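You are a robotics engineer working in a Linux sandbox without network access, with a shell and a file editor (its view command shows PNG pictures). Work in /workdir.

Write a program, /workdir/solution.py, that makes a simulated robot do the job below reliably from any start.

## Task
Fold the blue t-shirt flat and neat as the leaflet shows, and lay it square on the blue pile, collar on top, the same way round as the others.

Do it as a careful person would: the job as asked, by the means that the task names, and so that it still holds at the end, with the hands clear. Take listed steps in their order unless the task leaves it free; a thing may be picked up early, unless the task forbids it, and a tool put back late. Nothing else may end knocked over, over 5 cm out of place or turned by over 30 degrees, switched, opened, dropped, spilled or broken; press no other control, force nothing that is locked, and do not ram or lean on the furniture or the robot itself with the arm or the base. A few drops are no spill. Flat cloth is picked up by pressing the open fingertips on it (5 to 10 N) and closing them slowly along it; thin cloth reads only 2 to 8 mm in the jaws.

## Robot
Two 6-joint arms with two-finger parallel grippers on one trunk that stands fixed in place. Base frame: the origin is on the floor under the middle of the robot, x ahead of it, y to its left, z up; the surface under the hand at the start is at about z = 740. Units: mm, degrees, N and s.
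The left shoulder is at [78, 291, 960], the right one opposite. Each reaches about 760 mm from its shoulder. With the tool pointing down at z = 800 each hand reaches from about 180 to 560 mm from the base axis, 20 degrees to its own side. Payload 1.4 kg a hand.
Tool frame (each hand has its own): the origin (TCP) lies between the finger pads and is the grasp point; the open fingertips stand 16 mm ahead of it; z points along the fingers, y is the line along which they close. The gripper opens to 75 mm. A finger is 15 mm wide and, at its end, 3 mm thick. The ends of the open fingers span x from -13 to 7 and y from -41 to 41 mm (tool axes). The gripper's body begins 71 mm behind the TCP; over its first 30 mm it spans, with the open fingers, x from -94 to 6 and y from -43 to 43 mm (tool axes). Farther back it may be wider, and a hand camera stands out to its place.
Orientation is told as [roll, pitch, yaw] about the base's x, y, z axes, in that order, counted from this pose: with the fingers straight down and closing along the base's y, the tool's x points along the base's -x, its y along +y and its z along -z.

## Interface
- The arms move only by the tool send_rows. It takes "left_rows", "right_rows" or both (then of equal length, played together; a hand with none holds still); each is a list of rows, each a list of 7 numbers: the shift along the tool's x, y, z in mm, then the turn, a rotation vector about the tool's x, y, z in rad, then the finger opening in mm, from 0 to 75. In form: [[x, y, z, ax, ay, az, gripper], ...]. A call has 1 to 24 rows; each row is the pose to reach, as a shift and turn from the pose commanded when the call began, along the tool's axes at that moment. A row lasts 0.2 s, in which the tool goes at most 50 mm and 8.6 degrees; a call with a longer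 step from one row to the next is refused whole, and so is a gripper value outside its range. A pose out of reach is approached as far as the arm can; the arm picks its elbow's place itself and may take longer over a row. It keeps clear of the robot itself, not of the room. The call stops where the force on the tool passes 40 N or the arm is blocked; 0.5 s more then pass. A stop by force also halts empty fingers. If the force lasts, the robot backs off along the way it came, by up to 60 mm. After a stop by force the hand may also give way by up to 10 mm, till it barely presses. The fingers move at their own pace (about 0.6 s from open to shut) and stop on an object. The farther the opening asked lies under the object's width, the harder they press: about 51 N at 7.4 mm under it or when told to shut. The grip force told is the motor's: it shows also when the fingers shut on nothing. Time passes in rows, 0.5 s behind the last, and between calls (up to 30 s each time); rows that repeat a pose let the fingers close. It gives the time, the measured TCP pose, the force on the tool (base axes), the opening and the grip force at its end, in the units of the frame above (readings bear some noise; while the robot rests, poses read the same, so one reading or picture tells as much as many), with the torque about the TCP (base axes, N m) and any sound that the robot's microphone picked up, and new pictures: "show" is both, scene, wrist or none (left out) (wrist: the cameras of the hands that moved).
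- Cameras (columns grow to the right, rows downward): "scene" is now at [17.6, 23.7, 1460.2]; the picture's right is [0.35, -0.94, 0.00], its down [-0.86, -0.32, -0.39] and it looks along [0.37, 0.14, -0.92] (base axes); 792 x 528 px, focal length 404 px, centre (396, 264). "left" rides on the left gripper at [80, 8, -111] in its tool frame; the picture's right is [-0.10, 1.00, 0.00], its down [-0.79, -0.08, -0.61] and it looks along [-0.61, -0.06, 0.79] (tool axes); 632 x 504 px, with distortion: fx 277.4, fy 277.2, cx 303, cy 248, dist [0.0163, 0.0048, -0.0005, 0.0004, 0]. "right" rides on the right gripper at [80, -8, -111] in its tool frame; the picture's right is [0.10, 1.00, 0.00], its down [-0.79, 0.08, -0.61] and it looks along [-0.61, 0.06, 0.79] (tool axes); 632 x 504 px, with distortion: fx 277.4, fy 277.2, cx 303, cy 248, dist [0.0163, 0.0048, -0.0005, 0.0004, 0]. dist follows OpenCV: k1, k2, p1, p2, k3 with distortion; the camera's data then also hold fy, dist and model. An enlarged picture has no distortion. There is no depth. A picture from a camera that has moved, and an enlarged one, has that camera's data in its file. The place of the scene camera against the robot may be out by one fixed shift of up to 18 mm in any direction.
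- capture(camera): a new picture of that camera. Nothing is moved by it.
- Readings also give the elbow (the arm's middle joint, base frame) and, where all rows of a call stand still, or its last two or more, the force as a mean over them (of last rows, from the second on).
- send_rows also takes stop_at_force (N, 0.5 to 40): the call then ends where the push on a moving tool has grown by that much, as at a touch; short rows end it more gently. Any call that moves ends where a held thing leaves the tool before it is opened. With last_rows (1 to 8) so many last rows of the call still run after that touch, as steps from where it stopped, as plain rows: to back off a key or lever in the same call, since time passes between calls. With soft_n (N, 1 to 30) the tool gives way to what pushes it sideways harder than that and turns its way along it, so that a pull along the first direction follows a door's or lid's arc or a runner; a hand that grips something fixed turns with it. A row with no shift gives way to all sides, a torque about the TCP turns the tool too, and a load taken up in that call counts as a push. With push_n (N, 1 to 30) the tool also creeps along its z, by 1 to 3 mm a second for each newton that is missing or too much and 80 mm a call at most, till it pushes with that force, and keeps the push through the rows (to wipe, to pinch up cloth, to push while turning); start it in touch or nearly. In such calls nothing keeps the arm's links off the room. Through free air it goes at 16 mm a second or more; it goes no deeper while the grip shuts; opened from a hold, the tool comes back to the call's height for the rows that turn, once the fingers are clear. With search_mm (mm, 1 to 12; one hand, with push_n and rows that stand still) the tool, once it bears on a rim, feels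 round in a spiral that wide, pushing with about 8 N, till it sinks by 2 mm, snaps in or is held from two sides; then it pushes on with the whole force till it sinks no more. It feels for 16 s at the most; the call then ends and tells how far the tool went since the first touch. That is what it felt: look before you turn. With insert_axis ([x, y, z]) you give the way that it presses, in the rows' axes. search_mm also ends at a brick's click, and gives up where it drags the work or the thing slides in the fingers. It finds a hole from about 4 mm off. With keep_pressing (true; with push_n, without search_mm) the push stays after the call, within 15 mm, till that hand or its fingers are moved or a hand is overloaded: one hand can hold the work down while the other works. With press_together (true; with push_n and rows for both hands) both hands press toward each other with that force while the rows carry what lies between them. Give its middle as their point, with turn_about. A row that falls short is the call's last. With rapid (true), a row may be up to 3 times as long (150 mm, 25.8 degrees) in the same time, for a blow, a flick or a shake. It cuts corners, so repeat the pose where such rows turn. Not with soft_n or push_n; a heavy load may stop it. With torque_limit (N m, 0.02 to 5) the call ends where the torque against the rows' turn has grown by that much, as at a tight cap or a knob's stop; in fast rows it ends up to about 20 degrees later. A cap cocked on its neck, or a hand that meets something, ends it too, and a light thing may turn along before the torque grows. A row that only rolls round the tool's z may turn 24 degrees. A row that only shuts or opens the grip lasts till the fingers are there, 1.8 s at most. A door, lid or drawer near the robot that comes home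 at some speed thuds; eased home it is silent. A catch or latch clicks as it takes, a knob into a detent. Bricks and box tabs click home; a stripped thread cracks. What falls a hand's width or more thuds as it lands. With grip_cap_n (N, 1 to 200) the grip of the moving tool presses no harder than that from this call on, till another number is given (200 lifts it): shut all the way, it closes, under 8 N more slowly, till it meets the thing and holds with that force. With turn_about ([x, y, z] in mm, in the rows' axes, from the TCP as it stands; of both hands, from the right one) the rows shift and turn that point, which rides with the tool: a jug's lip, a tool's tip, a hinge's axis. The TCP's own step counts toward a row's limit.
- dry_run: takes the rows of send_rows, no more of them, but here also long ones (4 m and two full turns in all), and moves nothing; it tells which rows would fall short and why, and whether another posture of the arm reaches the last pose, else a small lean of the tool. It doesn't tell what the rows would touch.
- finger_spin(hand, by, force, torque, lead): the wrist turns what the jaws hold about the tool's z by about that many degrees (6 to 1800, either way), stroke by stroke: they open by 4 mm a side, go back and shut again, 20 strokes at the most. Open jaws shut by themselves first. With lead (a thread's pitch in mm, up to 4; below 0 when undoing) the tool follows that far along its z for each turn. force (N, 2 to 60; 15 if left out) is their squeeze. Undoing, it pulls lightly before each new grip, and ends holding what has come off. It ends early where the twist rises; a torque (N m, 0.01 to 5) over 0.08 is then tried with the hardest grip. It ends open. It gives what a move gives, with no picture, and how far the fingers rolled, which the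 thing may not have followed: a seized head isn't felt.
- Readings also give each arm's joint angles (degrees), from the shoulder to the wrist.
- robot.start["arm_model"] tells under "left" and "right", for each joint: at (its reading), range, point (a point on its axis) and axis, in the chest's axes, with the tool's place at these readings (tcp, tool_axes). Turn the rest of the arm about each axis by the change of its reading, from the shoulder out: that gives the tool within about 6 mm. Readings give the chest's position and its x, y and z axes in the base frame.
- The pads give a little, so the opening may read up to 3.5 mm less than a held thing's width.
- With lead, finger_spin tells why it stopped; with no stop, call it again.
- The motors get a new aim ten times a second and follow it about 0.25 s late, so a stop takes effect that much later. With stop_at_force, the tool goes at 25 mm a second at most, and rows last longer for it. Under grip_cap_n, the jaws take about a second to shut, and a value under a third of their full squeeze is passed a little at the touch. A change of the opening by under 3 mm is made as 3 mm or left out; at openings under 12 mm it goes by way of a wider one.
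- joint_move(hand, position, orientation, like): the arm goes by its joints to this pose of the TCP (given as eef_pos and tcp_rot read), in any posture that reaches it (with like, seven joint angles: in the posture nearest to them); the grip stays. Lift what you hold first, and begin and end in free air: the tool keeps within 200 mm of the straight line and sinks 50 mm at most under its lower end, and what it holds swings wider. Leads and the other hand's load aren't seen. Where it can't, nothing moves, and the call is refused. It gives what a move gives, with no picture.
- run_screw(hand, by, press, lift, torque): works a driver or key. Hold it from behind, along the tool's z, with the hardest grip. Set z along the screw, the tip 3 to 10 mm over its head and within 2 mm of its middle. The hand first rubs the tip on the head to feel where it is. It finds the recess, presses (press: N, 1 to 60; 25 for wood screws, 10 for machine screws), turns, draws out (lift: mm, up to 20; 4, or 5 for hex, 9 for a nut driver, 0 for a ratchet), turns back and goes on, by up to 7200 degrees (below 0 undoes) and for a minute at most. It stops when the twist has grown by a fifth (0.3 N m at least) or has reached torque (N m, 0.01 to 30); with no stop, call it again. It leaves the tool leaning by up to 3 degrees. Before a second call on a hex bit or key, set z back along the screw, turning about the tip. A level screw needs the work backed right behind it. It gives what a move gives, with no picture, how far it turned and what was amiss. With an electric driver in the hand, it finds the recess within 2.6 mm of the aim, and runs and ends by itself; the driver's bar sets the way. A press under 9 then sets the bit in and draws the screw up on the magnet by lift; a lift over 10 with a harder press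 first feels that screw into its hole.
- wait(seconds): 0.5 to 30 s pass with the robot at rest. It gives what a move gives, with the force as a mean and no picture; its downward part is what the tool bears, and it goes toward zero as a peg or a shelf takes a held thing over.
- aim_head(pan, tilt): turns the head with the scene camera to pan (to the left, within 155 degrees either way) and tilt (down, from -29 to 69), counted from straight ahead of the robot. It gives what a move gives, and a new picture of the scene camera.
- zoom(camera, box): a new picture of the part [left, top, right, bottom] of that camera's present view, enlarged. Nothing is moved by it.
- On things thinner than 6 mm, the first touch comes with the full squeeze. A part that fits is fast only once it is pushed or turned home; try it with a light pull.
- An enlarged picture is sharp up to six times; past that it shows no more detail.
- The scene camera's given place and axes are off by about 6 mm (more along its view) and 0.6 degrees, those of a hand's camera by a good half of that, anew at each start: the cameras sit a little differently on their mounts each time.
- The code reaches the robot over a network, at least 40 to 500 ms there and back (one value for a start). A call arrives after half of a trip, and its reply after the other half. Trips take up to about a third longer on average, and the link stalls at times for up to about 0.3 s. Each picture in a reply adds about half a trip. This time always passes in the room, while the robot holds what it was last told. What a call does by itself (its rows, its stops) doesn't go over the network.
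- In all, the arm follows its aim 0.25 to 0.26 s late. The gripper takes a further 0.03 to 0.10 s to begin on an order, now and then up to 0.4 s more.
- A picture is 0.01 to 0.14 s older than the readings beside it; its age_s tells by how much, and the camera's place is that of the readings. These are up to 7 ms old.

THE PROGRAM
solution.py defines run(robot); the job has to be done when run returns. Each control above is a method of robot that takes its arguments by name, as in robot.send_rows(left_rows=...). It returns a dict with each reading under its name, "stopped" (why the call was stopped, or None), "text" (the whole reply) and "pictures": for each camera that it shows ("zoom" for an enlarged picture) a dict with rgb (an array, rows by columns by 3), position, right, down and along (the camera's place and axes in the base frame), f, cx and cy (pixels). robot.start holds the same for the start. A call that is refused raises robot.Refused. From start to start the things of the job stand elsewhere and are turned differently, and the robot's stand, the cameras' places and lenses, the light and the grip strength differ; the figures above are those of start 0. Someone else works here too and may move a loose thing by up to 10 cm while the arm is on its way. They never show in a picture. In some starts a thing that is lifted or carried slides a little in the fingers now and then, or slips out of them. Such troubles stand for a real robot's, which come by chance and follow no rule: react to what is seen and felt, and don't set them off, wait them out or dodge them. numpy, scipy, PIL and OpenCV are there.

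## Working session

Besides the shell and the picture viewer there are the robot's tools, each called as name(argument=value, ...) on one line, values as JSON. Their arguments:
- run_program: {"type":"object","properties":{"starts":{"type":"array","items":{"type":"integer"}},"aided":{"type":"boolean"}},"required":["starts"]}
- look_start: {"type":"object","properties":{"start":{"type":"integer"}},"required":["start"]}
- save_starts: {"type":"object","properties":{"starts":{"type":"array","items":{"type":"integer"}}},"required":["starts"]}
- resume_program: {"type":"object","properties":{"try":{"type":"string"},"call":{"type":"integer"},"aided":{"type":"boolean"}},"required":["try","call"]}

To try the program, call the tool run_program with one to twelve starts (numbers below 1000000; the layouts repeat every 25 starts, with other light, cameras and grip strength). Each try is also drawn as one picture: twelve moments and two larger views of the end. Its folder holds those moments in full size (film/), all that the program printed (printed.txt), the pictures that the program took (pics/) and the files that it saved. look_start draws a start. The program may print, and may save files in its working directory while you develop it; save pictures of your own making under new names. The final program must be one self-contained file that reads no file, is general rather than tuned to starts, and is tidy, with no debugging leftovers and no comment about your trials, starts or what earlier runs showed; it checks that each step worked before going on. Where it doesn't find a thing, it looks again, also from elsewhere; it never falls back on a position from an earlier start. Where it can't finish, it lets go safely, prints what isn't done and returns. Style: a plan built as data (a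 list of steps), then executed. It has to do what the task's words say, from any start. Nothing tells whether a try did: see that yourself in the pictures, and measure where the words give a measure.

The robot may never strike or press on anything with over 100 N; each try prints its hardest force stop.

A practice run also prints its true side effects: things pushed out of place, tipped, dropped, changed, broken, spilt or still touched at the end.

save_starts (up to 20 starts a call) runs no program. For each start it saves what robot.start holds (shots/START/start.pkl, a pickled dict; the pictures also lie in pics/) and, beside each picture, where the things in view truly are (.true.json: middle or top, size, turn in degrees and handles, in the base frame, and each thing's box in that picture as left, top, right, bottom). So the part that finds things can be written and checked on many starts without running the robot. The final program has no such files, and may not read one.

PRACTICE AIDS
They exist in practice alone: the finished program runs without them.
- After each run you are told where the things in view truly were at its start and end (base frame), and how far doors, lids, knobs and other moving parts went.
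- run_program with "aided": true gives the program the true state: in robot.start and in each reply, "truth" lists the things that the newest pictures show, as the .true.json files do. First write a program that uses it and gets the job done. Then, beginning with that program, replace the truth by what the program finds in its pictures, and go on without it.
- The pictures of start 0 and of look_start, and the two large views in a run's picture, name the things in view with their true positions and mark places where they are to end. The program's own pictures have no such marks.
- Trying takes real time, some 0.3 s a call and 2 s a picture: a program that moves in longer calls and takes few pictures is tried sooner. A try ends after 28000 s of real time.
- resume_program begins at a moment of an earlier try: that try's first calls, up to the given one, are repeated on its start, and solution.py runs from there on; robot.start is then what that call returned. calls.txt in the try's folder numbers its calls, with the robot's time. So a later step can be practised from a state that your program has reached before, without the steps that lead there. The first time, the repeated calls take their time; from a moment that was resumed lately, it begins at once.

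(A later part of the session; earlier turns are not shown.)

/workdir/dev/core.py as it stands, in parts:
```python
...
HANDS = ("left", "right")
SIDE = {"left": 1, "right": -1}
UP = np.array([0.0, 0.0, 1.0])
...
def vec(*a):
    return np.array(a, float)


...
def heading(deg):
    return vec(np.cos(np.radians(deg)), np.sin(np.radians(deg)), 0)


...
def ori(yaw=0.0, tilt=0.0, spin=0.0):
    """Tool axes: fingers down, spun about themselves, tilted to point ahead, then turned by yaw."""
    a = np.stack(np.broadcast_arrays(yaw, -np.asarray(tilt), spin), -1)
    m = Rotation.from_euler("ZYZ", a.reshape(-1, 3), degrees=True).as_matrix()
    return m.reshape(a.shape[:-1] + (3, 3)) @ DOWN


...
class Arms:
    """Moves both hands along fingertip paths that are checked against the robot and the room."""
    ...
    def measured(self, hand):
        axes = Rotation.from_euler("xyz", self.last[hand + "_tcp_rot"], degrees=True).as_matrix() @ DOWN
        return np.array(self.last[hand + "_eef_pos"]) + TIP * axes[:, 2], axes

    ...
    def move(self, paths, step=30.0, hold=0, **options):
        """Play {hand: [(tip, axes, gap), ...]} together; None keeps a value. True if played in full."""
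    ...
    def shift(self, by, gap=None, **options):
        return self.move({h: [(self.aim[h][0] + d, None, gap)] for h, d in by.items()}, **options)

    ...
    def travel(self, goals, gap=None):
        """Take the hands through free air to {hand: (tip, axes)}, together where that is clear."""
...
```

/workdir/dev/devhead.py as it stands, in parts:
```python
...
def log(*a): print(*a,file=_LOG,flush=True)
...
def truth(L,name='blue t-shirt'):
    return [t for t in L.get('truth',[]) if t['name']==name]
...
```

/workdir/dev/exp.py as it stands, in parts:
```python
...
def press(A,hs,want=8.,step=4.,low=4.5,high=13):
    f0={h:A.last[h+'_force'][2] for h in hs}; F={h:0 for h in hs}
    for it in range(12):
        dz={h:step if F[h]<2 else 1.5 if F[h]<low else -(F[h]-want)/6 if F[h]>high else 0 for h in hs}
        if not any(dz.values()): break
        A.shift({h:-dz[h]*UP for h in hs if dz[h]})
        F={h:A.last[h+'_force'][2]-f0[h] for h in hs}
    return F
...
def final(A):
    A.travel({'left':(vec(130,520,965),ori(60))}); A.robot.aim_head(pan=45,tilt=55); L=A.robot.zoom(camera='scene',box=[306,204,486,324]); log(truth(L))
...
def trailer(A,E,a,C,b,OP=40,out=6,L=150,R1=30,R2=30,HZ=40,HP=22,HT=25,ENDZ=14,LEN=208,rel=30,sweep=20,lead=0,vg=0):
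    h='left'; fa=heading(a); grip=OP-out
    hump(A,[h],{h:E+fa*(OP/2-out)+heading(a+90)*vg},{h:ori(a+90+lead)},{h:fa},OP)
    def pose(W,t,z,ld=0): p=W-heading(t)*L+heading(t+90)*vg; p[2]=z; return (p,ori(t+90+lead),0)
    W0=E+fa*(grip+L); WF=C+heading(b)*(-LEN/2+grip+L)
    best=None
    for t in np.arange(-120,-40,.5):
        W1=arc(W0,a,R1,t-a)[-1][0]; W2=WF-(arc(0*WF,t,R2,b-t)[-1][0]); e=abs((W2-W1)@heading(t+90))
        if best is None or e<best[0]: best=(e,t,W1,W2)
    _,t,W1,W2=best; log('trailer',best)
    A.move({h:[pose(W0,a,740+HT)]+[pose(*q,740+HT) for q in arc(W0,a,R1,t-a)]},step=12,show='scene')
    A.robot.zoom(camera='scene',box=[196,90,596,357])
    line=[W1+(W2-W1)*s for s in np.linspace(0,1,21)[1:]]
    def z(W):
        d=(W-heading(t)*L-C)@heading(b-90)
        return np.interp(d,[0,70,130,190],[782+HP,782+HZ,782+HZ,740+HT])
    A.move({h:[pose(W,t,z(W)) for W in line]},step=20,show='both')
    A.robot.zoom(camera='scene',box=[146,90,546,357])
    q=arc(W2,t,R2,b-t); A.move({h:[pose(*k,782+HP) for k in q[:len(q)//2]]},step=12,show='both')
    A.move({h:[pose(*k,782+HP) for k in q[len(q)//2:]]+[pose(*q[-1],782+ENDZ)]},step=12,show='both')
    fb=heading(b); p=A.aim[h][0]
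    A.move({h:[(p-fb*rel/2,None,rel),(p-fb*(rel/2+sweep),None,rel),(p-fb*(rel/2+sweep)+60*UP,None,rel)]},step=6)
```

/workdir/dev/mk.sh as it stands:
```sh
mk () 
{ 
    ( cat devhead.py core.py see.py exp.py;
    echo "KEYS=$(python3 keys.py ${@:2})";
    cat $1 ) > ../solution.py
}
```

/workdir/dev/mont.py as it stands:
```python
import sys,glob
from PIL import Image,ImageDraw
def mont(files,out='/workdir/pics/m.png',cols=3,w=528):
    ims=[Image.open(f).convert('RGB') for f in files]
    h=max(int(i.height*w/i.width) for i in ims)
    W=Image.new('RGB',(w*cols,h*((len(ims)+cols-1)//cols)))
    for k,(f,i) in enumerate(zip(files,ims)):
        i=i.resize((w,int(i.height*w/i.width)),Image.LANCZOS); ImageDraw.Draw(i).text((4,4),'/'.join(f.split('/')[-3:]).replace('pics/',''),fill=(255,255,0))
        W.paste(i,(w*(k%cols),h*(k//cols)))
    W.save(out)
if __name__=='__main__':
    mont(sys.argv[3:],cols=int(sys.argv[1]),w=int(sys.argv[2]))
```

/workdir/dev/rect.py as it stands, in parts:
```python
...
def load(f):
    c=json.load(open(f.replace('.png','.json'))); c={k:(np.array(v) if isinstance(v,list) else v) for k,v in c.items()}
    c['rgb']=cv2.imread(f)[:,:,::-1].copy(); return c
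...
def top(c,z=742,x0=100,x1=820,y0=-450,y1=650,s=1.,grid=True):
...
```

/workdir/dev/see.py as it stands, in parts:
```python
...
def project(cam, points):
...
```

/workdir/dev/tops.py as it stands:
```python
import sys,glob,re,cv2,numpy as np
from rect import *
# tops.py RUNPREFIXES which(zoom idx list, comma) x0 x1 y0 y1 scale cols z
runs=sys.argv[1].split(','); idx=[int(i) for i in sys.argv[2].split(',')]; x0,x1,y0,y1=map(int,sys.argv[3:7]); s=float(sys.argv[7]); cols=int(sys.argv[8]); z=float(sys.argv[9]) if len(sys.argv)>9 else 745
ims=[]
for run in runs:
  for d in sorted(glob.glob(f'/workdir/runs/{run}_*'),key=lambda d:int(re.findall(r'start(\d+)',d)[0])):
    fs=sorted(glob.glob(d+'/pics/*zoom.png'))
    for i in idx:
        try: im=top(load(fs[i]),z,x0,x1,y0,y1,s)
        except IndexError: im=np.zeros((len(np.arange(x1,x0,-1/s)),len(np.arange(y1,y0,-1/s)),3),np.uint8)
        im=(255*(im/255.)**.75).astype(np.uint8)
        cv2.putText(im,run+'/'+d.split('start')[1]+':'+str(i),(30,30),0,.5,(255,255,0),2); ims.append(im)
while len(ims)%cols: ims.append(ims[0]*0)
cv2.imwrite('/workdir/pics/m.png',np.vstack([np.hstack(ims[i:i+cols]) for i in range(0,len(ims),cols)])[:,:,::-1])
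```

View /workdir/pics/m.png

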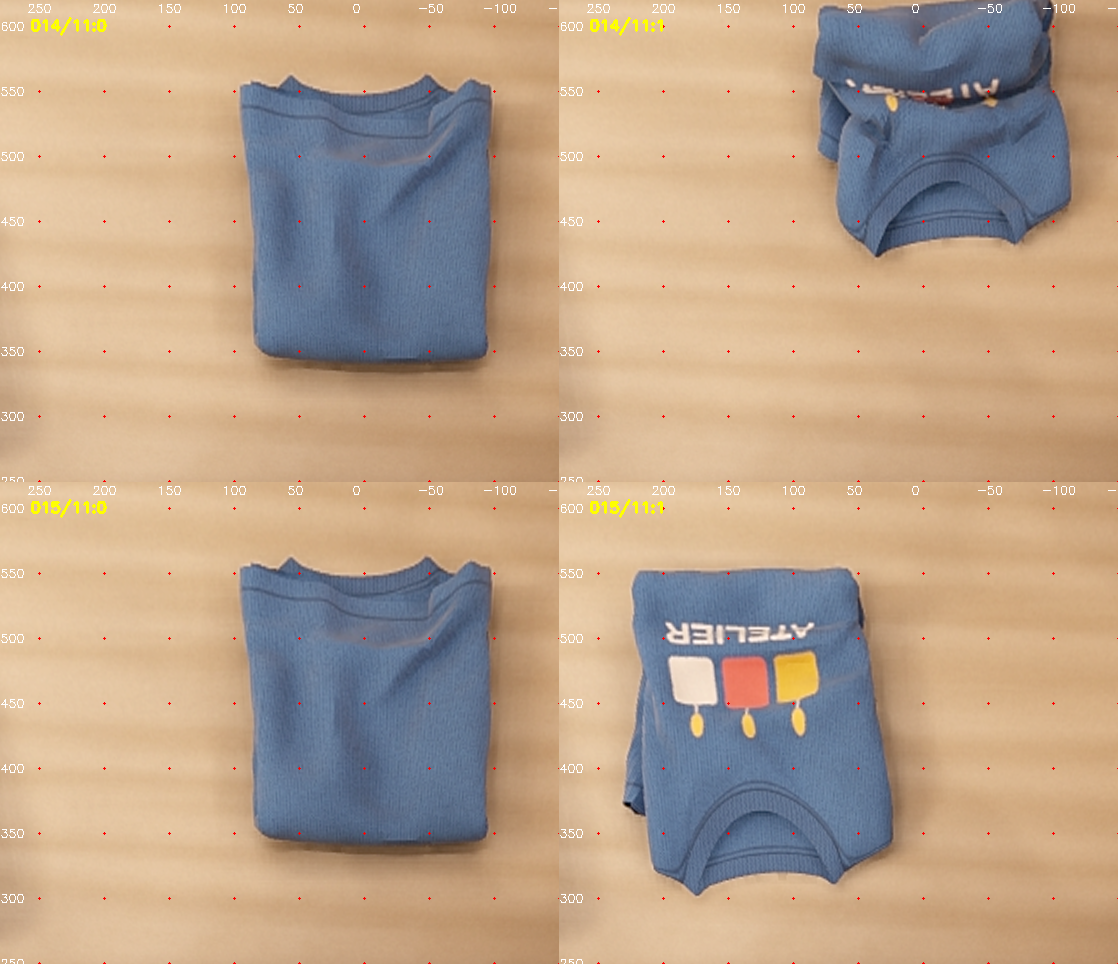

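```bash
cd /workdir/dev && python3 - <<'EOF'
s=open('exp.py').read()
s=s.replace("    A.robot.zoom(camera='scene',box=[146,90,546,357])\n","    A.robot.aim_head(pan=45,tilt=55); A.robot.zoom(camera='scene',box=[276,184,516,344])\n")
s=s.replace("for t in np.arange(-120,-40,.5):","for t in np.arange(-130,-40,.5):")
s=s.replace("[782+HP,782+HZ,782+HZ,740+HT])","[782+HP,782+HZ,782+HZ,740+HT+10])")
open('exp.py','w').write(s)
EOF
cat > e14.py <<'EOF'
def run(robot):
    A=Arms(robot); C=vec(345,402,782); b=12
    trailer(A,vec(531,137,740),-178,C,b,L=120,R1=5,R2=5,LEN=232,HP=18); final(A)
EOF
. ./mk.sh; mk e14.py 11; python3 fake.py 11; grep trailer log.txt
```

```text
start 11 sim t 45 cpu 0.2 {}
trailer (np.float64(0.7372616503310342), np.float64(-91.5), array([381.9, 136.5, 740. ]), array([388.2, 404.9, 782. ]))
```

resume_program(try="015_start11", call=55, aided=true)

```text
start 11: the program ran to its end; ended at 207 s after 20 calls; force stops 0; side effects: none; picture: runs/025_start11/film.png
truly, at the start (base frame, mm): blue t-shirt middle [428.0, 0.0, 742.0], its own corners (two of the hem, then the upper outer ends) [[197.0, -166.0, 742.0], [196.0, 167.0, 742.0], [543.0, 253.0, 743.0], [543.0, -252.0, 743.0]], the middle of its top edge [631.0, 0.0, 742.0], 100% lying open; folded blue t-shirt middle [345.0, 402.0, 771.0], turned -78.0 degrees; folded blue t-shirt middle [355.0, 414.0, 750.0], turned -80.0 degrees; leaflet middle [725.0, 355.0, 873.0], turned -90.0 degrees
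truly, at the end (base frame, mm): blue t-shirt middle [333.0, 397.0, 793.0], its own corners (two of the hem, then the upper outer ends) [[430.0, 463.0, 783.0], [418.0, 340.0, 786.0], [361.0, 454.0, 790.0], [371.0, 357.0, 796.0]], the middle of its top edge [456.0, 381.0, 783.0], 28% lying open; red pillar candle middle [237.0, 620.0, 771.0], turned 90.0 degrees; candle socket middle [237.0, 705.0, 748.0], turned 90.0 degrees; folded blue t-shirt middle [343.0, 413.0, 771.0], turned -73.0 degrees; folded blue t-shirt middle [355.0, 417.0, 750.0], turned -79.0 degrees; top frame middle [352.0, 660.0, 746.0], turned -90.0 degrees; lantern base middle [357.0, 830.0, 752.0], turned -90.0 degrees
```

```bash
cd /workdir/dev; d=$(ls -d ../runs/* | tail -1); python3 mont.py 3 600 $(ls $d/pics/*zoom.png | tail -3) $(ls $d/pics/*left.png | tail -3); grep -E "gap [0-9]\.|>" $d/log.txt | cut -c1-150
```

```text
  t=166.9 l aim [497.  135.8 740. ] err [ 6.4 -0.9  3.4] ori [-88.  -0.   1.] F [2.9, -0.2, 4.2] gap 4.8 gf 11.4
  t=172.7 l aim [436.6 240.7 765. ] err [-1.6 -1.3 -0.5] ori [-28.  -0.  -0.] F [1.4, -0.7, -0.4] gap 4.8 gf 11.6
  t=175.8 l aim [385.1 256.5 765. ] err [-1.5 -1.6 -1.2] ori [-2. -0. -0.] F [2.7, -0.5, -0.5] gap 4.8 gf 11.8
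  t=182.1 l aim [391.4 524.8 800. ] err [-1.4 -2.  -0.2] ori [-2. -0. -0.] F [-1.4, -2.5, 0.0] gap 4.8 gf 11.4
  t=190.4 l aim [294.1 485.6 800. ] err [-0.7 -0.4 -0.3] ori [50. -0.  0.] F [0.6, 0.5, 0.2] gap 4.8 gf 11.6
  t=195.6 l aim [264.8 385.  796. ] err [-1.1 -0.1  0.9] ori [102.   0.  -0.] F [0.1, -0.1, 0.9] gap 4.8 gf 11.8
```

View /workdir/pics/m.png

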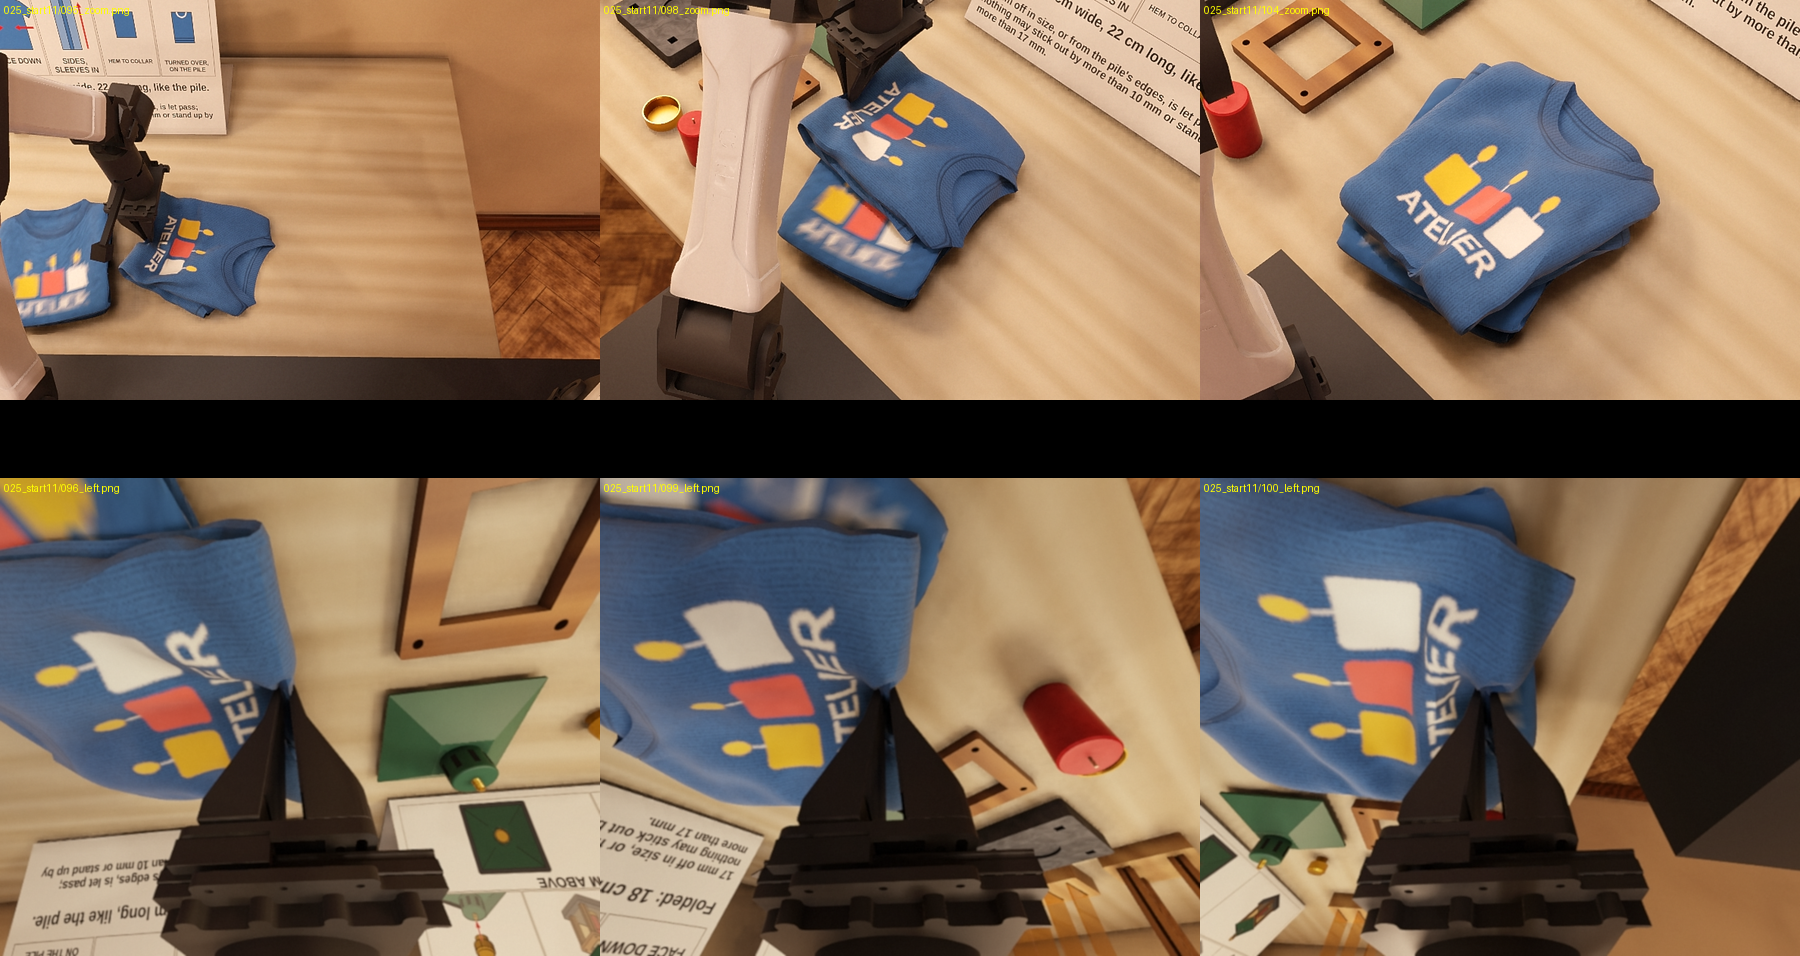

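```bash
cd /workdir/dev && python3 tops.py 025 -2,-1 200 560 230 600 1.8 2 797; tail -1 ../runs/025_start11/log.txt
```

```text
[{'name': 'blue t-shirt', 'centre': [333.0, 397.0, 793.0], 'corners': [[231.0, 320.0, 800.0], [439.0, 305.0, 765.0], [447.0, 481.0, 793.0], [241.0, 474.0, 796.0]], 'top_z': 819.0, 'own_corners': [[430.0, 463.0, 783.0], [418.0, 340.0, 786.0], [361.0, 454.0, 790.0], [371.0, 357.0, 796.0]], 'lies_open': 0.28, 'neck': [456.0, 381.0, 783.0]}]
```

View /workdir/pics/m.png

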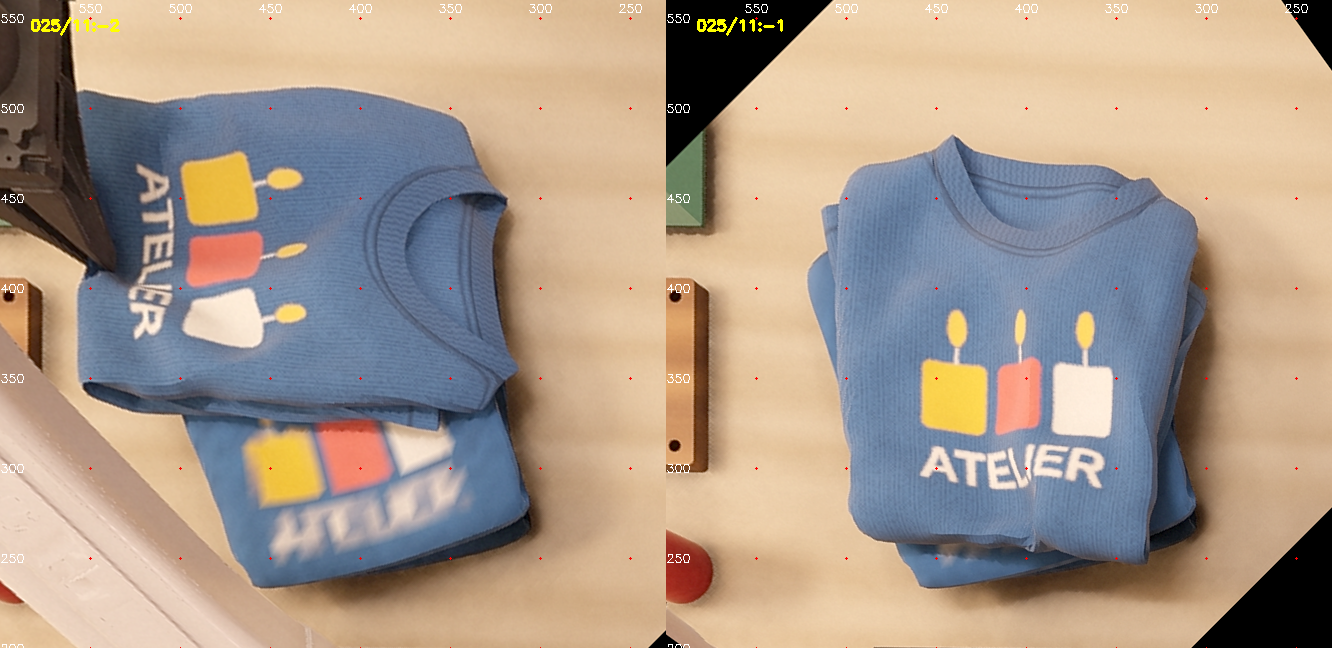

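```bash
cd /workdir/dev && python3 - <<'EOF'
s=open('exp.py').read()
s=s.replace("np.interp(d,[0,70,130,190],[782+HP,782+HZ,782+HZ,740+HT+10])","np.interp(d,[-140,-70,130,190],[782+HP,782+HZ,782+HZ,740+HT+10])")
s+='''
def pat(A,P,R,gap=75,z=40,h='left'):
    A.move({h:[(P+z*UP+25*UP,R,gap),(P+12*UP,R,gap)]},step=20); press(A,[h],step=4,low=6); A.shift({h:45*UP}); log('top',[t['top_z'] for t in truth(A.robot.capture(camera='scene'))])
'''
open('exp.py','w').write(s)
EOF
cat > e14.py <<'EOF'
def run(robot):
    A=Arms(robot); C=vec(345,402,782); b=14
    trailer(A,vec(531,137,740),-178,C,b,OP=34,L=146,R1=5,R2=0,LEN=226,HP=16,HZ=45,rel=26); final(A)
    A.travel({'left':(C-heading(b)*85+80*UP,ori(b))},gap={'left':75})
    for u,v in ((-90,45),(-90,-45),(40,45),(40,-45)): pat(A,C+heading(b)*u+heading(b+90)*v,ori(b))
    final(A)
EOF
. ./mk.sh; mk e14.py 11; python3 fake.py 11; grep trailer log.txt
```

```text
start 11 sim t 120 cpu 0.3 {}
trailer (np.float64(0.22606453486632472), np.float64(-98.5), array([361.9, 135.2, 740. ]), array([404.2, 416.8, 782. ]))
```

resume_program(try="015_start11", call=55, aided=true)

```text
start 11: the program ran to its end; ended at 251 s after 49 calls; force stops 0; side effects: none; picture: runs/026_start11/film.png
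truly, at the start (base frame, mm): blue t-shirt middle [428.0, 0.0, 742.0], its own corners (two of the hem, then the upper outer ends) [[197.0, -166.0, 742.0], [196.0, 167.0, 742.0], [543.0, 253.0, 743.0], [543.0, -252.0, 743.0]], the middle of its top edge [631.0, 0.0, 742.0], 100% lying open; folded blue t-shirt middle [345.0, 402.0, 771.0], turned -78.0 degrees; folded blue t-shirt middle [355.0, 414.0, 750.0], turned -80.0 degrees; leaflet middle [725.0, 355.0, 873.0], turned -90.0 degrees
truly, at the end (base frame, mm): blue t-shirt middle [327.0, 439.0, 789.0], its own corners (two of the hem, then the upper outer ends) [[374.0, 529.0, 755.0], [430.0, 423.0, 786.0], [329.0, 506.0, 776.0], [382.0, 429.0, 794.0]], the middle of its top edge [444.0, 486.0, 778.0], 27% lying open; red pillar candle middle [237.0, 620.0, 771.0], turned 90.0 degrees; candle socket middle [237.0, 705.0, 748.0], turned 90.0 degrees; folded blue t-shirt middle [344.0, 403.0, 771.0], turned -73.0 degrees; folded blue t-shirt middle [355.0, 414.0, 750.0], turned -79.0 degrees; top frame middle [352.0, 660.0, 746.0], turned -90.0 degrees; lantern base middle [357.0, 830.0, 752.0], turned -90.0 degrees
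```

```bash
cd /workdir/dev; d=$(ls -d ../runs/* | tail -1); python3 tops.py 026 -3,-2,-1 200 560 230 600 1.6 3 797; grep -E "gap [0-9]\.|>|top" $d/log.txt | cut -c1-350
```

```text
  t=166.9 l aim [503.  136.  738.5] err [ 7.2 -0.9  4.2] ori [-88.  -0.   2.] F [1.5, -0.4, 6.5] gap 3.6 gf 51.1
  t=172.7 l aim [430.6 261.9 765. ] err [-1.1 -0.5  0. ] ori [-29.  -0.  -0.] F [0.6, 0.0, -0.9] gap 3.4 gf 51.3
  t=175.4 l aim [383.5 279.6 765. ] err [-0.7 -0.7 -1. ] ori [-9. -0. -0.] F [0.7, -2.2, 0.3] gap 3.4 gf 50.6
  t=182.0 l aim [425.8 561.2 800.1] err [-2.2 -1.4 -0.4] ori [-9. -1. -0.] F [-0.8, -1.5, 0.6] gap 3.4 gf 50.6
  t=190.1 l aim [301.3 520.4 798. ] err [-0.8  0.3 -0.1] ori [44. -0.  0.] F [0.8, 0.7, 0.5] gap 3.2 gf 50.7
  t=195.8 l aim [262.5 381.4 796. ] err [-1.6  0.7  0.9] ori [103.   0.   0.] F [-0.3, 0.3, 0.3] gap 3.2 gf 51.3
[{'name': 'blue t-shirt', 'centre': [328.0, 438.0, 790.0], 'corners': [[210.0, 453.0, 801.0], [283.0, 321.0, 803.0], [472.0, 408.0, 783.0], [384.0, 557.0, 747.0]], 'top_z': 818.0, 'own_corners': [[374.0, 528.0, 755.0], [431.0, 422.0, 786.0], [329.0, 505.0, 778.0], [383.0, 426.0, 798.0]], 'lies_open': 0.27, 'neck': [445.0, 485.0, 777.0]}]
top [817.0]
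top [817.0]
top [817.0]
top [817.0]
[{'name': 'blue t-shirt', 'centre': [327.0, 439.0, 789.0], 'corners': [[207.0, 458.0, 793.0], [277.0, 324.0, 794.0], [472.0, 410.0, 784.0], [385.0, 559.0, 747.0]], 'top_z': 817.0, 'own_corners': [[374.0, 529.0, 755.0], [430.0, 423.0, 786.0], [329.0, 506.0, 776.0], [382.0, 429.0, 794.0]], 'lies_open': 0.27, 'neck': [444.0, 486.0, 778.0]}]
```

View /workdir/pics/m.png

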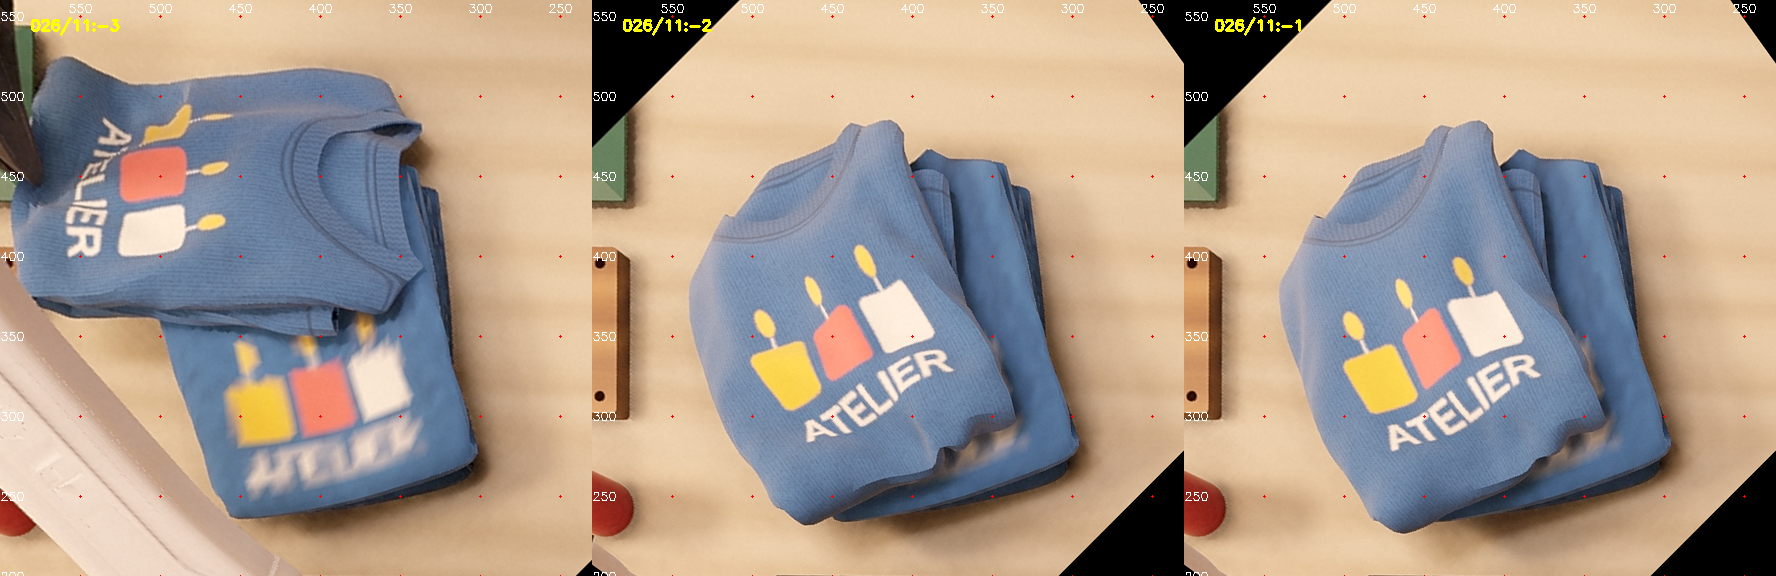

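```bash
cd /workdir/dev && cat geo.py | head -40; python3 - <<'EOF'
import json,numpy as np,cv2
from rect import *
ims=[]
for k in range(25):
    best=None
    for cam in ('scene','left'):
        c=load(f'/workdir/shots/{k}/pics/000_{cam}.png')
        T=json.load(open(f'/workdir/shots/{k}/pics/000_{cam}.true.json'))['things']
        P=[t for t in T if t['name']=='folded blue t-shirt']
        if P and best is None: best=(c,P[0])
    c=load(f'/workdir/shots/{k}/pics/000_scene.png')
    im=top(c,760,130,800,-450,700,.32,grid=False); cv2.putText(im,str(k),(5,20),0,.7,(255,255,0),2); ims.append(im)
cv2.imwrite('/workdir/pics/m.png',np.vstack([np.hstack(ims[i:i+5]) for i in range(0,25,5)])[:,:,::-1])
EOF
```

```text
import numpy as np, json
from scipy.spatial.transform import Rotation as Ro
DOWN=np.diag([-1.,1,-1]); SIDE={'left':1,'right':-1}
def V(*a): return np.array(a,float)
def ori(yaw=0,tilt=0,roll=0):
    a=np.stack(np.broadcast_arrays(yaw,-np.asarray(tilt),roll),-1)
    return Ro.from_euler('ZYX',a.reshape(-1,3),degrees=True).as_matrix().reshape(a.shape[:-1]+(3,3))@DOWN
UP=V(0,0,1)
def dot(a,b): return (a*b).sum(-1)
HAND=np.array([[97,0,-112,24],[50,0,-116,12],[-15,-22,-86,24],[-15,22,-86,24],[-72,-22,-86,24],[-72,22,-86,24],[-20,-32,-60,18],[-20,32,-60,18],[-44,0,-125,36],[-44,0,-166,38]],float)
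def posture(h,tip,R):
    """returns joint margin(deg), spheres centres, radii"""
    tip,_=np.broadcast_arrays(tip,R[...,0]); x,y,z=R[...,0],R[...,1],R[...,2]
    p=tip-16*z; base=V(60,300*SIDE[h],960)
    w=p-44.3*x-166.3*z; d=w-base; q1=np.arctan2(d[...,1],d[...,0])
    e=np.stack([np.cos(q1),np.sin(q1),0*q1],-1); n=np.cross(UP,e)
    l=z-dot(z,n)[...,None]*n; l=l/np.linalg.norm(l,axis=-1,keepdims=True)
    up5=np.cross(l,n); j4=w-74*l; sh=base+20*e
    r=dot(j4-sh,e); hgt=(j4-sh)[...,2]; D=np.hypot(r,hgt)
    a=np.arctan2(hgt,r)+np.arccos(np.clip((264**2+D**2-252.2**2)/(2*264*D),-1,1))
    el=sh+264*(np.cos(a)[...,None]*e+np.sin(a)[...,None]*UP)
    f=np.arctan2((j4-el)[...,2],dot(j4-el,e))-np.arctan2(60,245)
    q2=90-np.degrees(a); q3=90-np.degrees(f)-q2
    q4=np.degrees(f-np.arctan2(l[...,2],dot(l,e)))
    q5=np.degrees(np.arcsin(np.clip(dot(z,n),-1,1))); q6=np.degrees(np.arctan2(dot(y,up5),-dot(x,up5)))
    m=np.min([88-abs(q4),88-abs(q5),118-abs(q6),175-q3,q2+88,(516.2-D)/1.5,140-abs(np.degrees(q1))],0)
    fu=-np.sin(f)[...,None]*e+np.cos(f)[...,None]*UP; el2=el+60*fu
    C=[base-70*UP+0*e,sh,*[sh+(el-sh)*t for t in(.2,.4,.6,.8)],el,el2,*[el2+(j4-el2)*t for t in(.2,.4,.6,.8)],j4,w+40*up5,w+70*up5]
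    rad=[50,50,42,42,42,45,55,50,50,45,40,40,40,36,36]
    C=np.concatenate([np.stack(C,-2),p[...,None,:]+np.einsum('...ij,kj->...ki',R,HAND[:,:3])],-2)
    return m,C,np.r_[rad,HAND[:,3]],(np.degrees(q1),q2,q3,q4,q5,q6)
def room(C,rad):
    C=C[...,8:,:];rad=rad[8:]
    d=np.maximum(np.maximum(V(-200,-440,700)-C,C-V(166,440,840)),0)
    return (np.linalg.norm(d,axis=-1)-rad).min(-1),(C[...,2]-rad-740).min(-1)
def between(A,B,rad):
    return (np.linalg.norm(A[...,:,None,:]-B[...,None,:,:],axis=-1)-rad[:,None]-rad).min((-1,-2))
def layouts():
    out=[]
    for s in range(25):
```

View /workdir/pics/m.png

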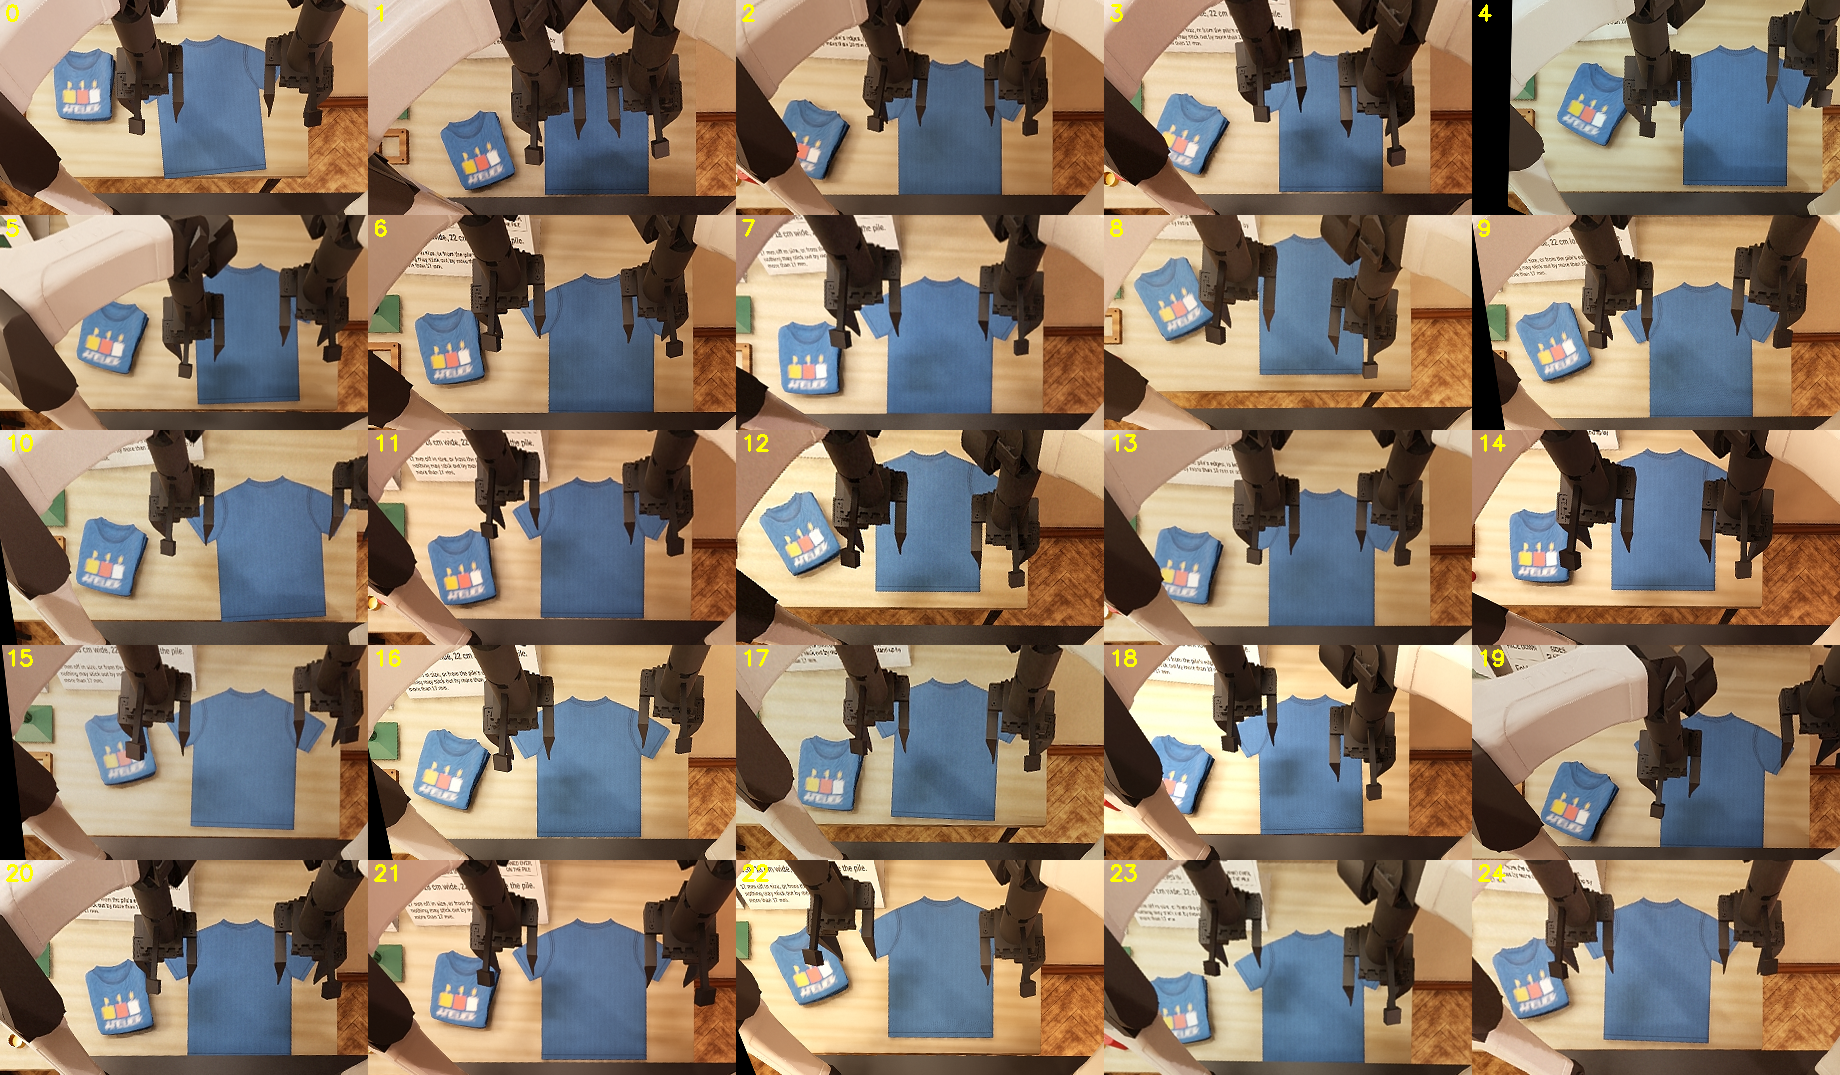

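```bash
cd /workdir/dev && ls -d ../runs/01[01]*; python3 tops.py 011 0,1 160 680 -280 280 0.85 4 748; grep -h TRUTH ../runs/011_start*/log.txt | cut -c1-200
```

```text
../runs/010_start1
../runs/010_start11
../runs/010_start16
../runs/010_start21
../runs/010_start26
../runs/010_start28
../runs/010_start3
../runs/010_start36
../runs/011_start1
../runs/011_start11
../runs/011_start16
../runs/011_start3
TRUTH [[199.0, -104.0, 747.0], [195.0, 155.0, 742.0], [542.0, 238.0, 741.0], [536.0, 25.0, 754.0]] 766.0 [626.0, -10.0, 742.0]
TRUTH [[197.0, -105.0, 747.0], [196.0, 37.0, 761.0], [532.0, -49.0, 764.0], [527.0, 24.0, 754.0]] 765.0 [622.0, -4.0, 742.0]
TRUTH [[411.0, 131.0, 753.0], [568.0, 58.0, 794.0], [526.0, -49.0, 763.0], [523.0, 26.0, 753.0]] 806.0 [618.0, -4.0, 742.0]
TRUTH [[198.0, -57.0, 754.0], [195.0, 157.0, 742.0], [541.0, 243.0, 742.0], [535.0, 33.0, 755.0]] 762.0 [627.0, -10.0, 742.0]
TRUTH [[197.0, -52.0, 754.0], [193.0, 43.0, 759.0], [527.0, -61.0, 768.0], [531.0, 17.0, 757.0]] 769.0 [624.0, -2.0, 742.0]
TRUTH [[667.0, -69.0, 742.0], [599.0, 46.0, 788.0], [517.0, -66.0, 763.0], [526.0, 18.0, 756.0]] 789.0 [618.0, -3.0, 742.0]
TRUTH [[199.0, -58.0, 755.0], [194.0, 159.0, 742.0], [541.0, 245.0, 742.0], [528.0, 22.0, 763.0]] 770.0 [625.0, -9.0, 742.0]
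TRUTH [[193.0, -41.0, 752.0], [194.0, 168.0, 748.0], [535.0, 242.0, 742.0], [524.0, 30.0, 762.0]] 769.0 [622.0, -6.0, 742.0]
TRUTH [[605.0, -85.0, 792.0], [568.0, 70.0, 758.0], [522.0, 243.0, 742.0], [521.0, 36.0, 758.0]] 794.0 [605.0, -5.0, 742.0]
```

View /workdir/pics/m.png

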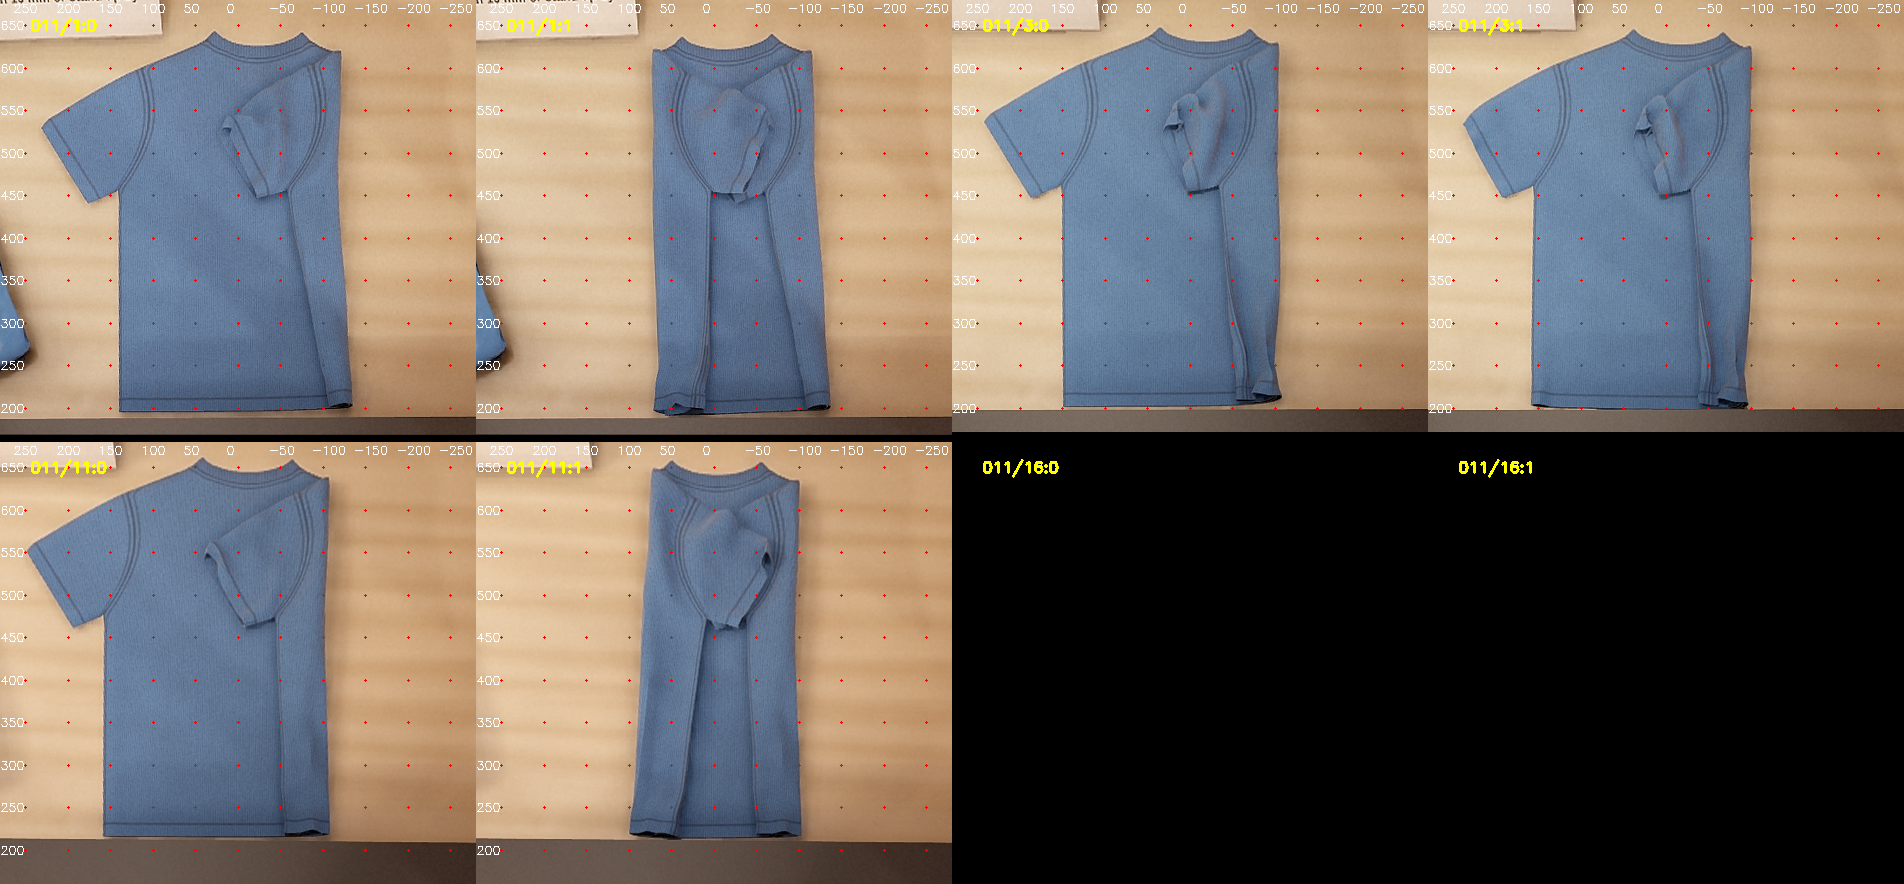

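```bash
cd /workdir/dev && cat > e15.py <<'EOF'
def run(robot):
    A=Arms(robot); P={h:(vec(130,520*SIDE[h],965),ori(60*SIDE[h])) for h in HANDS}
    cam=robot.aim_head(pan=12,tilt=64)['pictures']['scene']; cam={k:np.array(v) if isinstance(v,list) else v for k,v in cam.items()}
    def zoom(pts):
        p=project(cam,pts); c=(p.min(0)+p.max(0))/2; half=(p.max(0)-p.min(0))/2; half=np.maximum(half,half[::-1]*[1.5,1/1.5])
        return robot.zoom(camera='scene',box=[int(v) for v in np.r_[np.maximum(c-half,0),np.minimum(c+half,[792,528])]])
    for x,y in ((310,130),(480,200)):
        A.travel({h:(vec(x,y*SIDE[h],815),ori(-90*SIDE[h],35)) for h in HANDS},gap={h:0 for h in HANDS})
        for h in HANDS:
            p,R=A.measured(h); zoom(p+np.array([[55,55,0],[-55,55,0],[55,-55,0],[-55,-55,0]])); log('TIP',h,list(p),R.tolist())
    A.travel(P); L=zoom(np.array([[170,-400,740],[170,600,740],[760,-400,740],[760,600,740.]])); log('T',L['truth'])
EOF
. ./mk.sh; mk e15.py 11; python3 fake.py 11 4
```

```text
start 11 sim t 15 cpu 0.3 {}
start 4 sim t 15 cpu 0.3 {}
```

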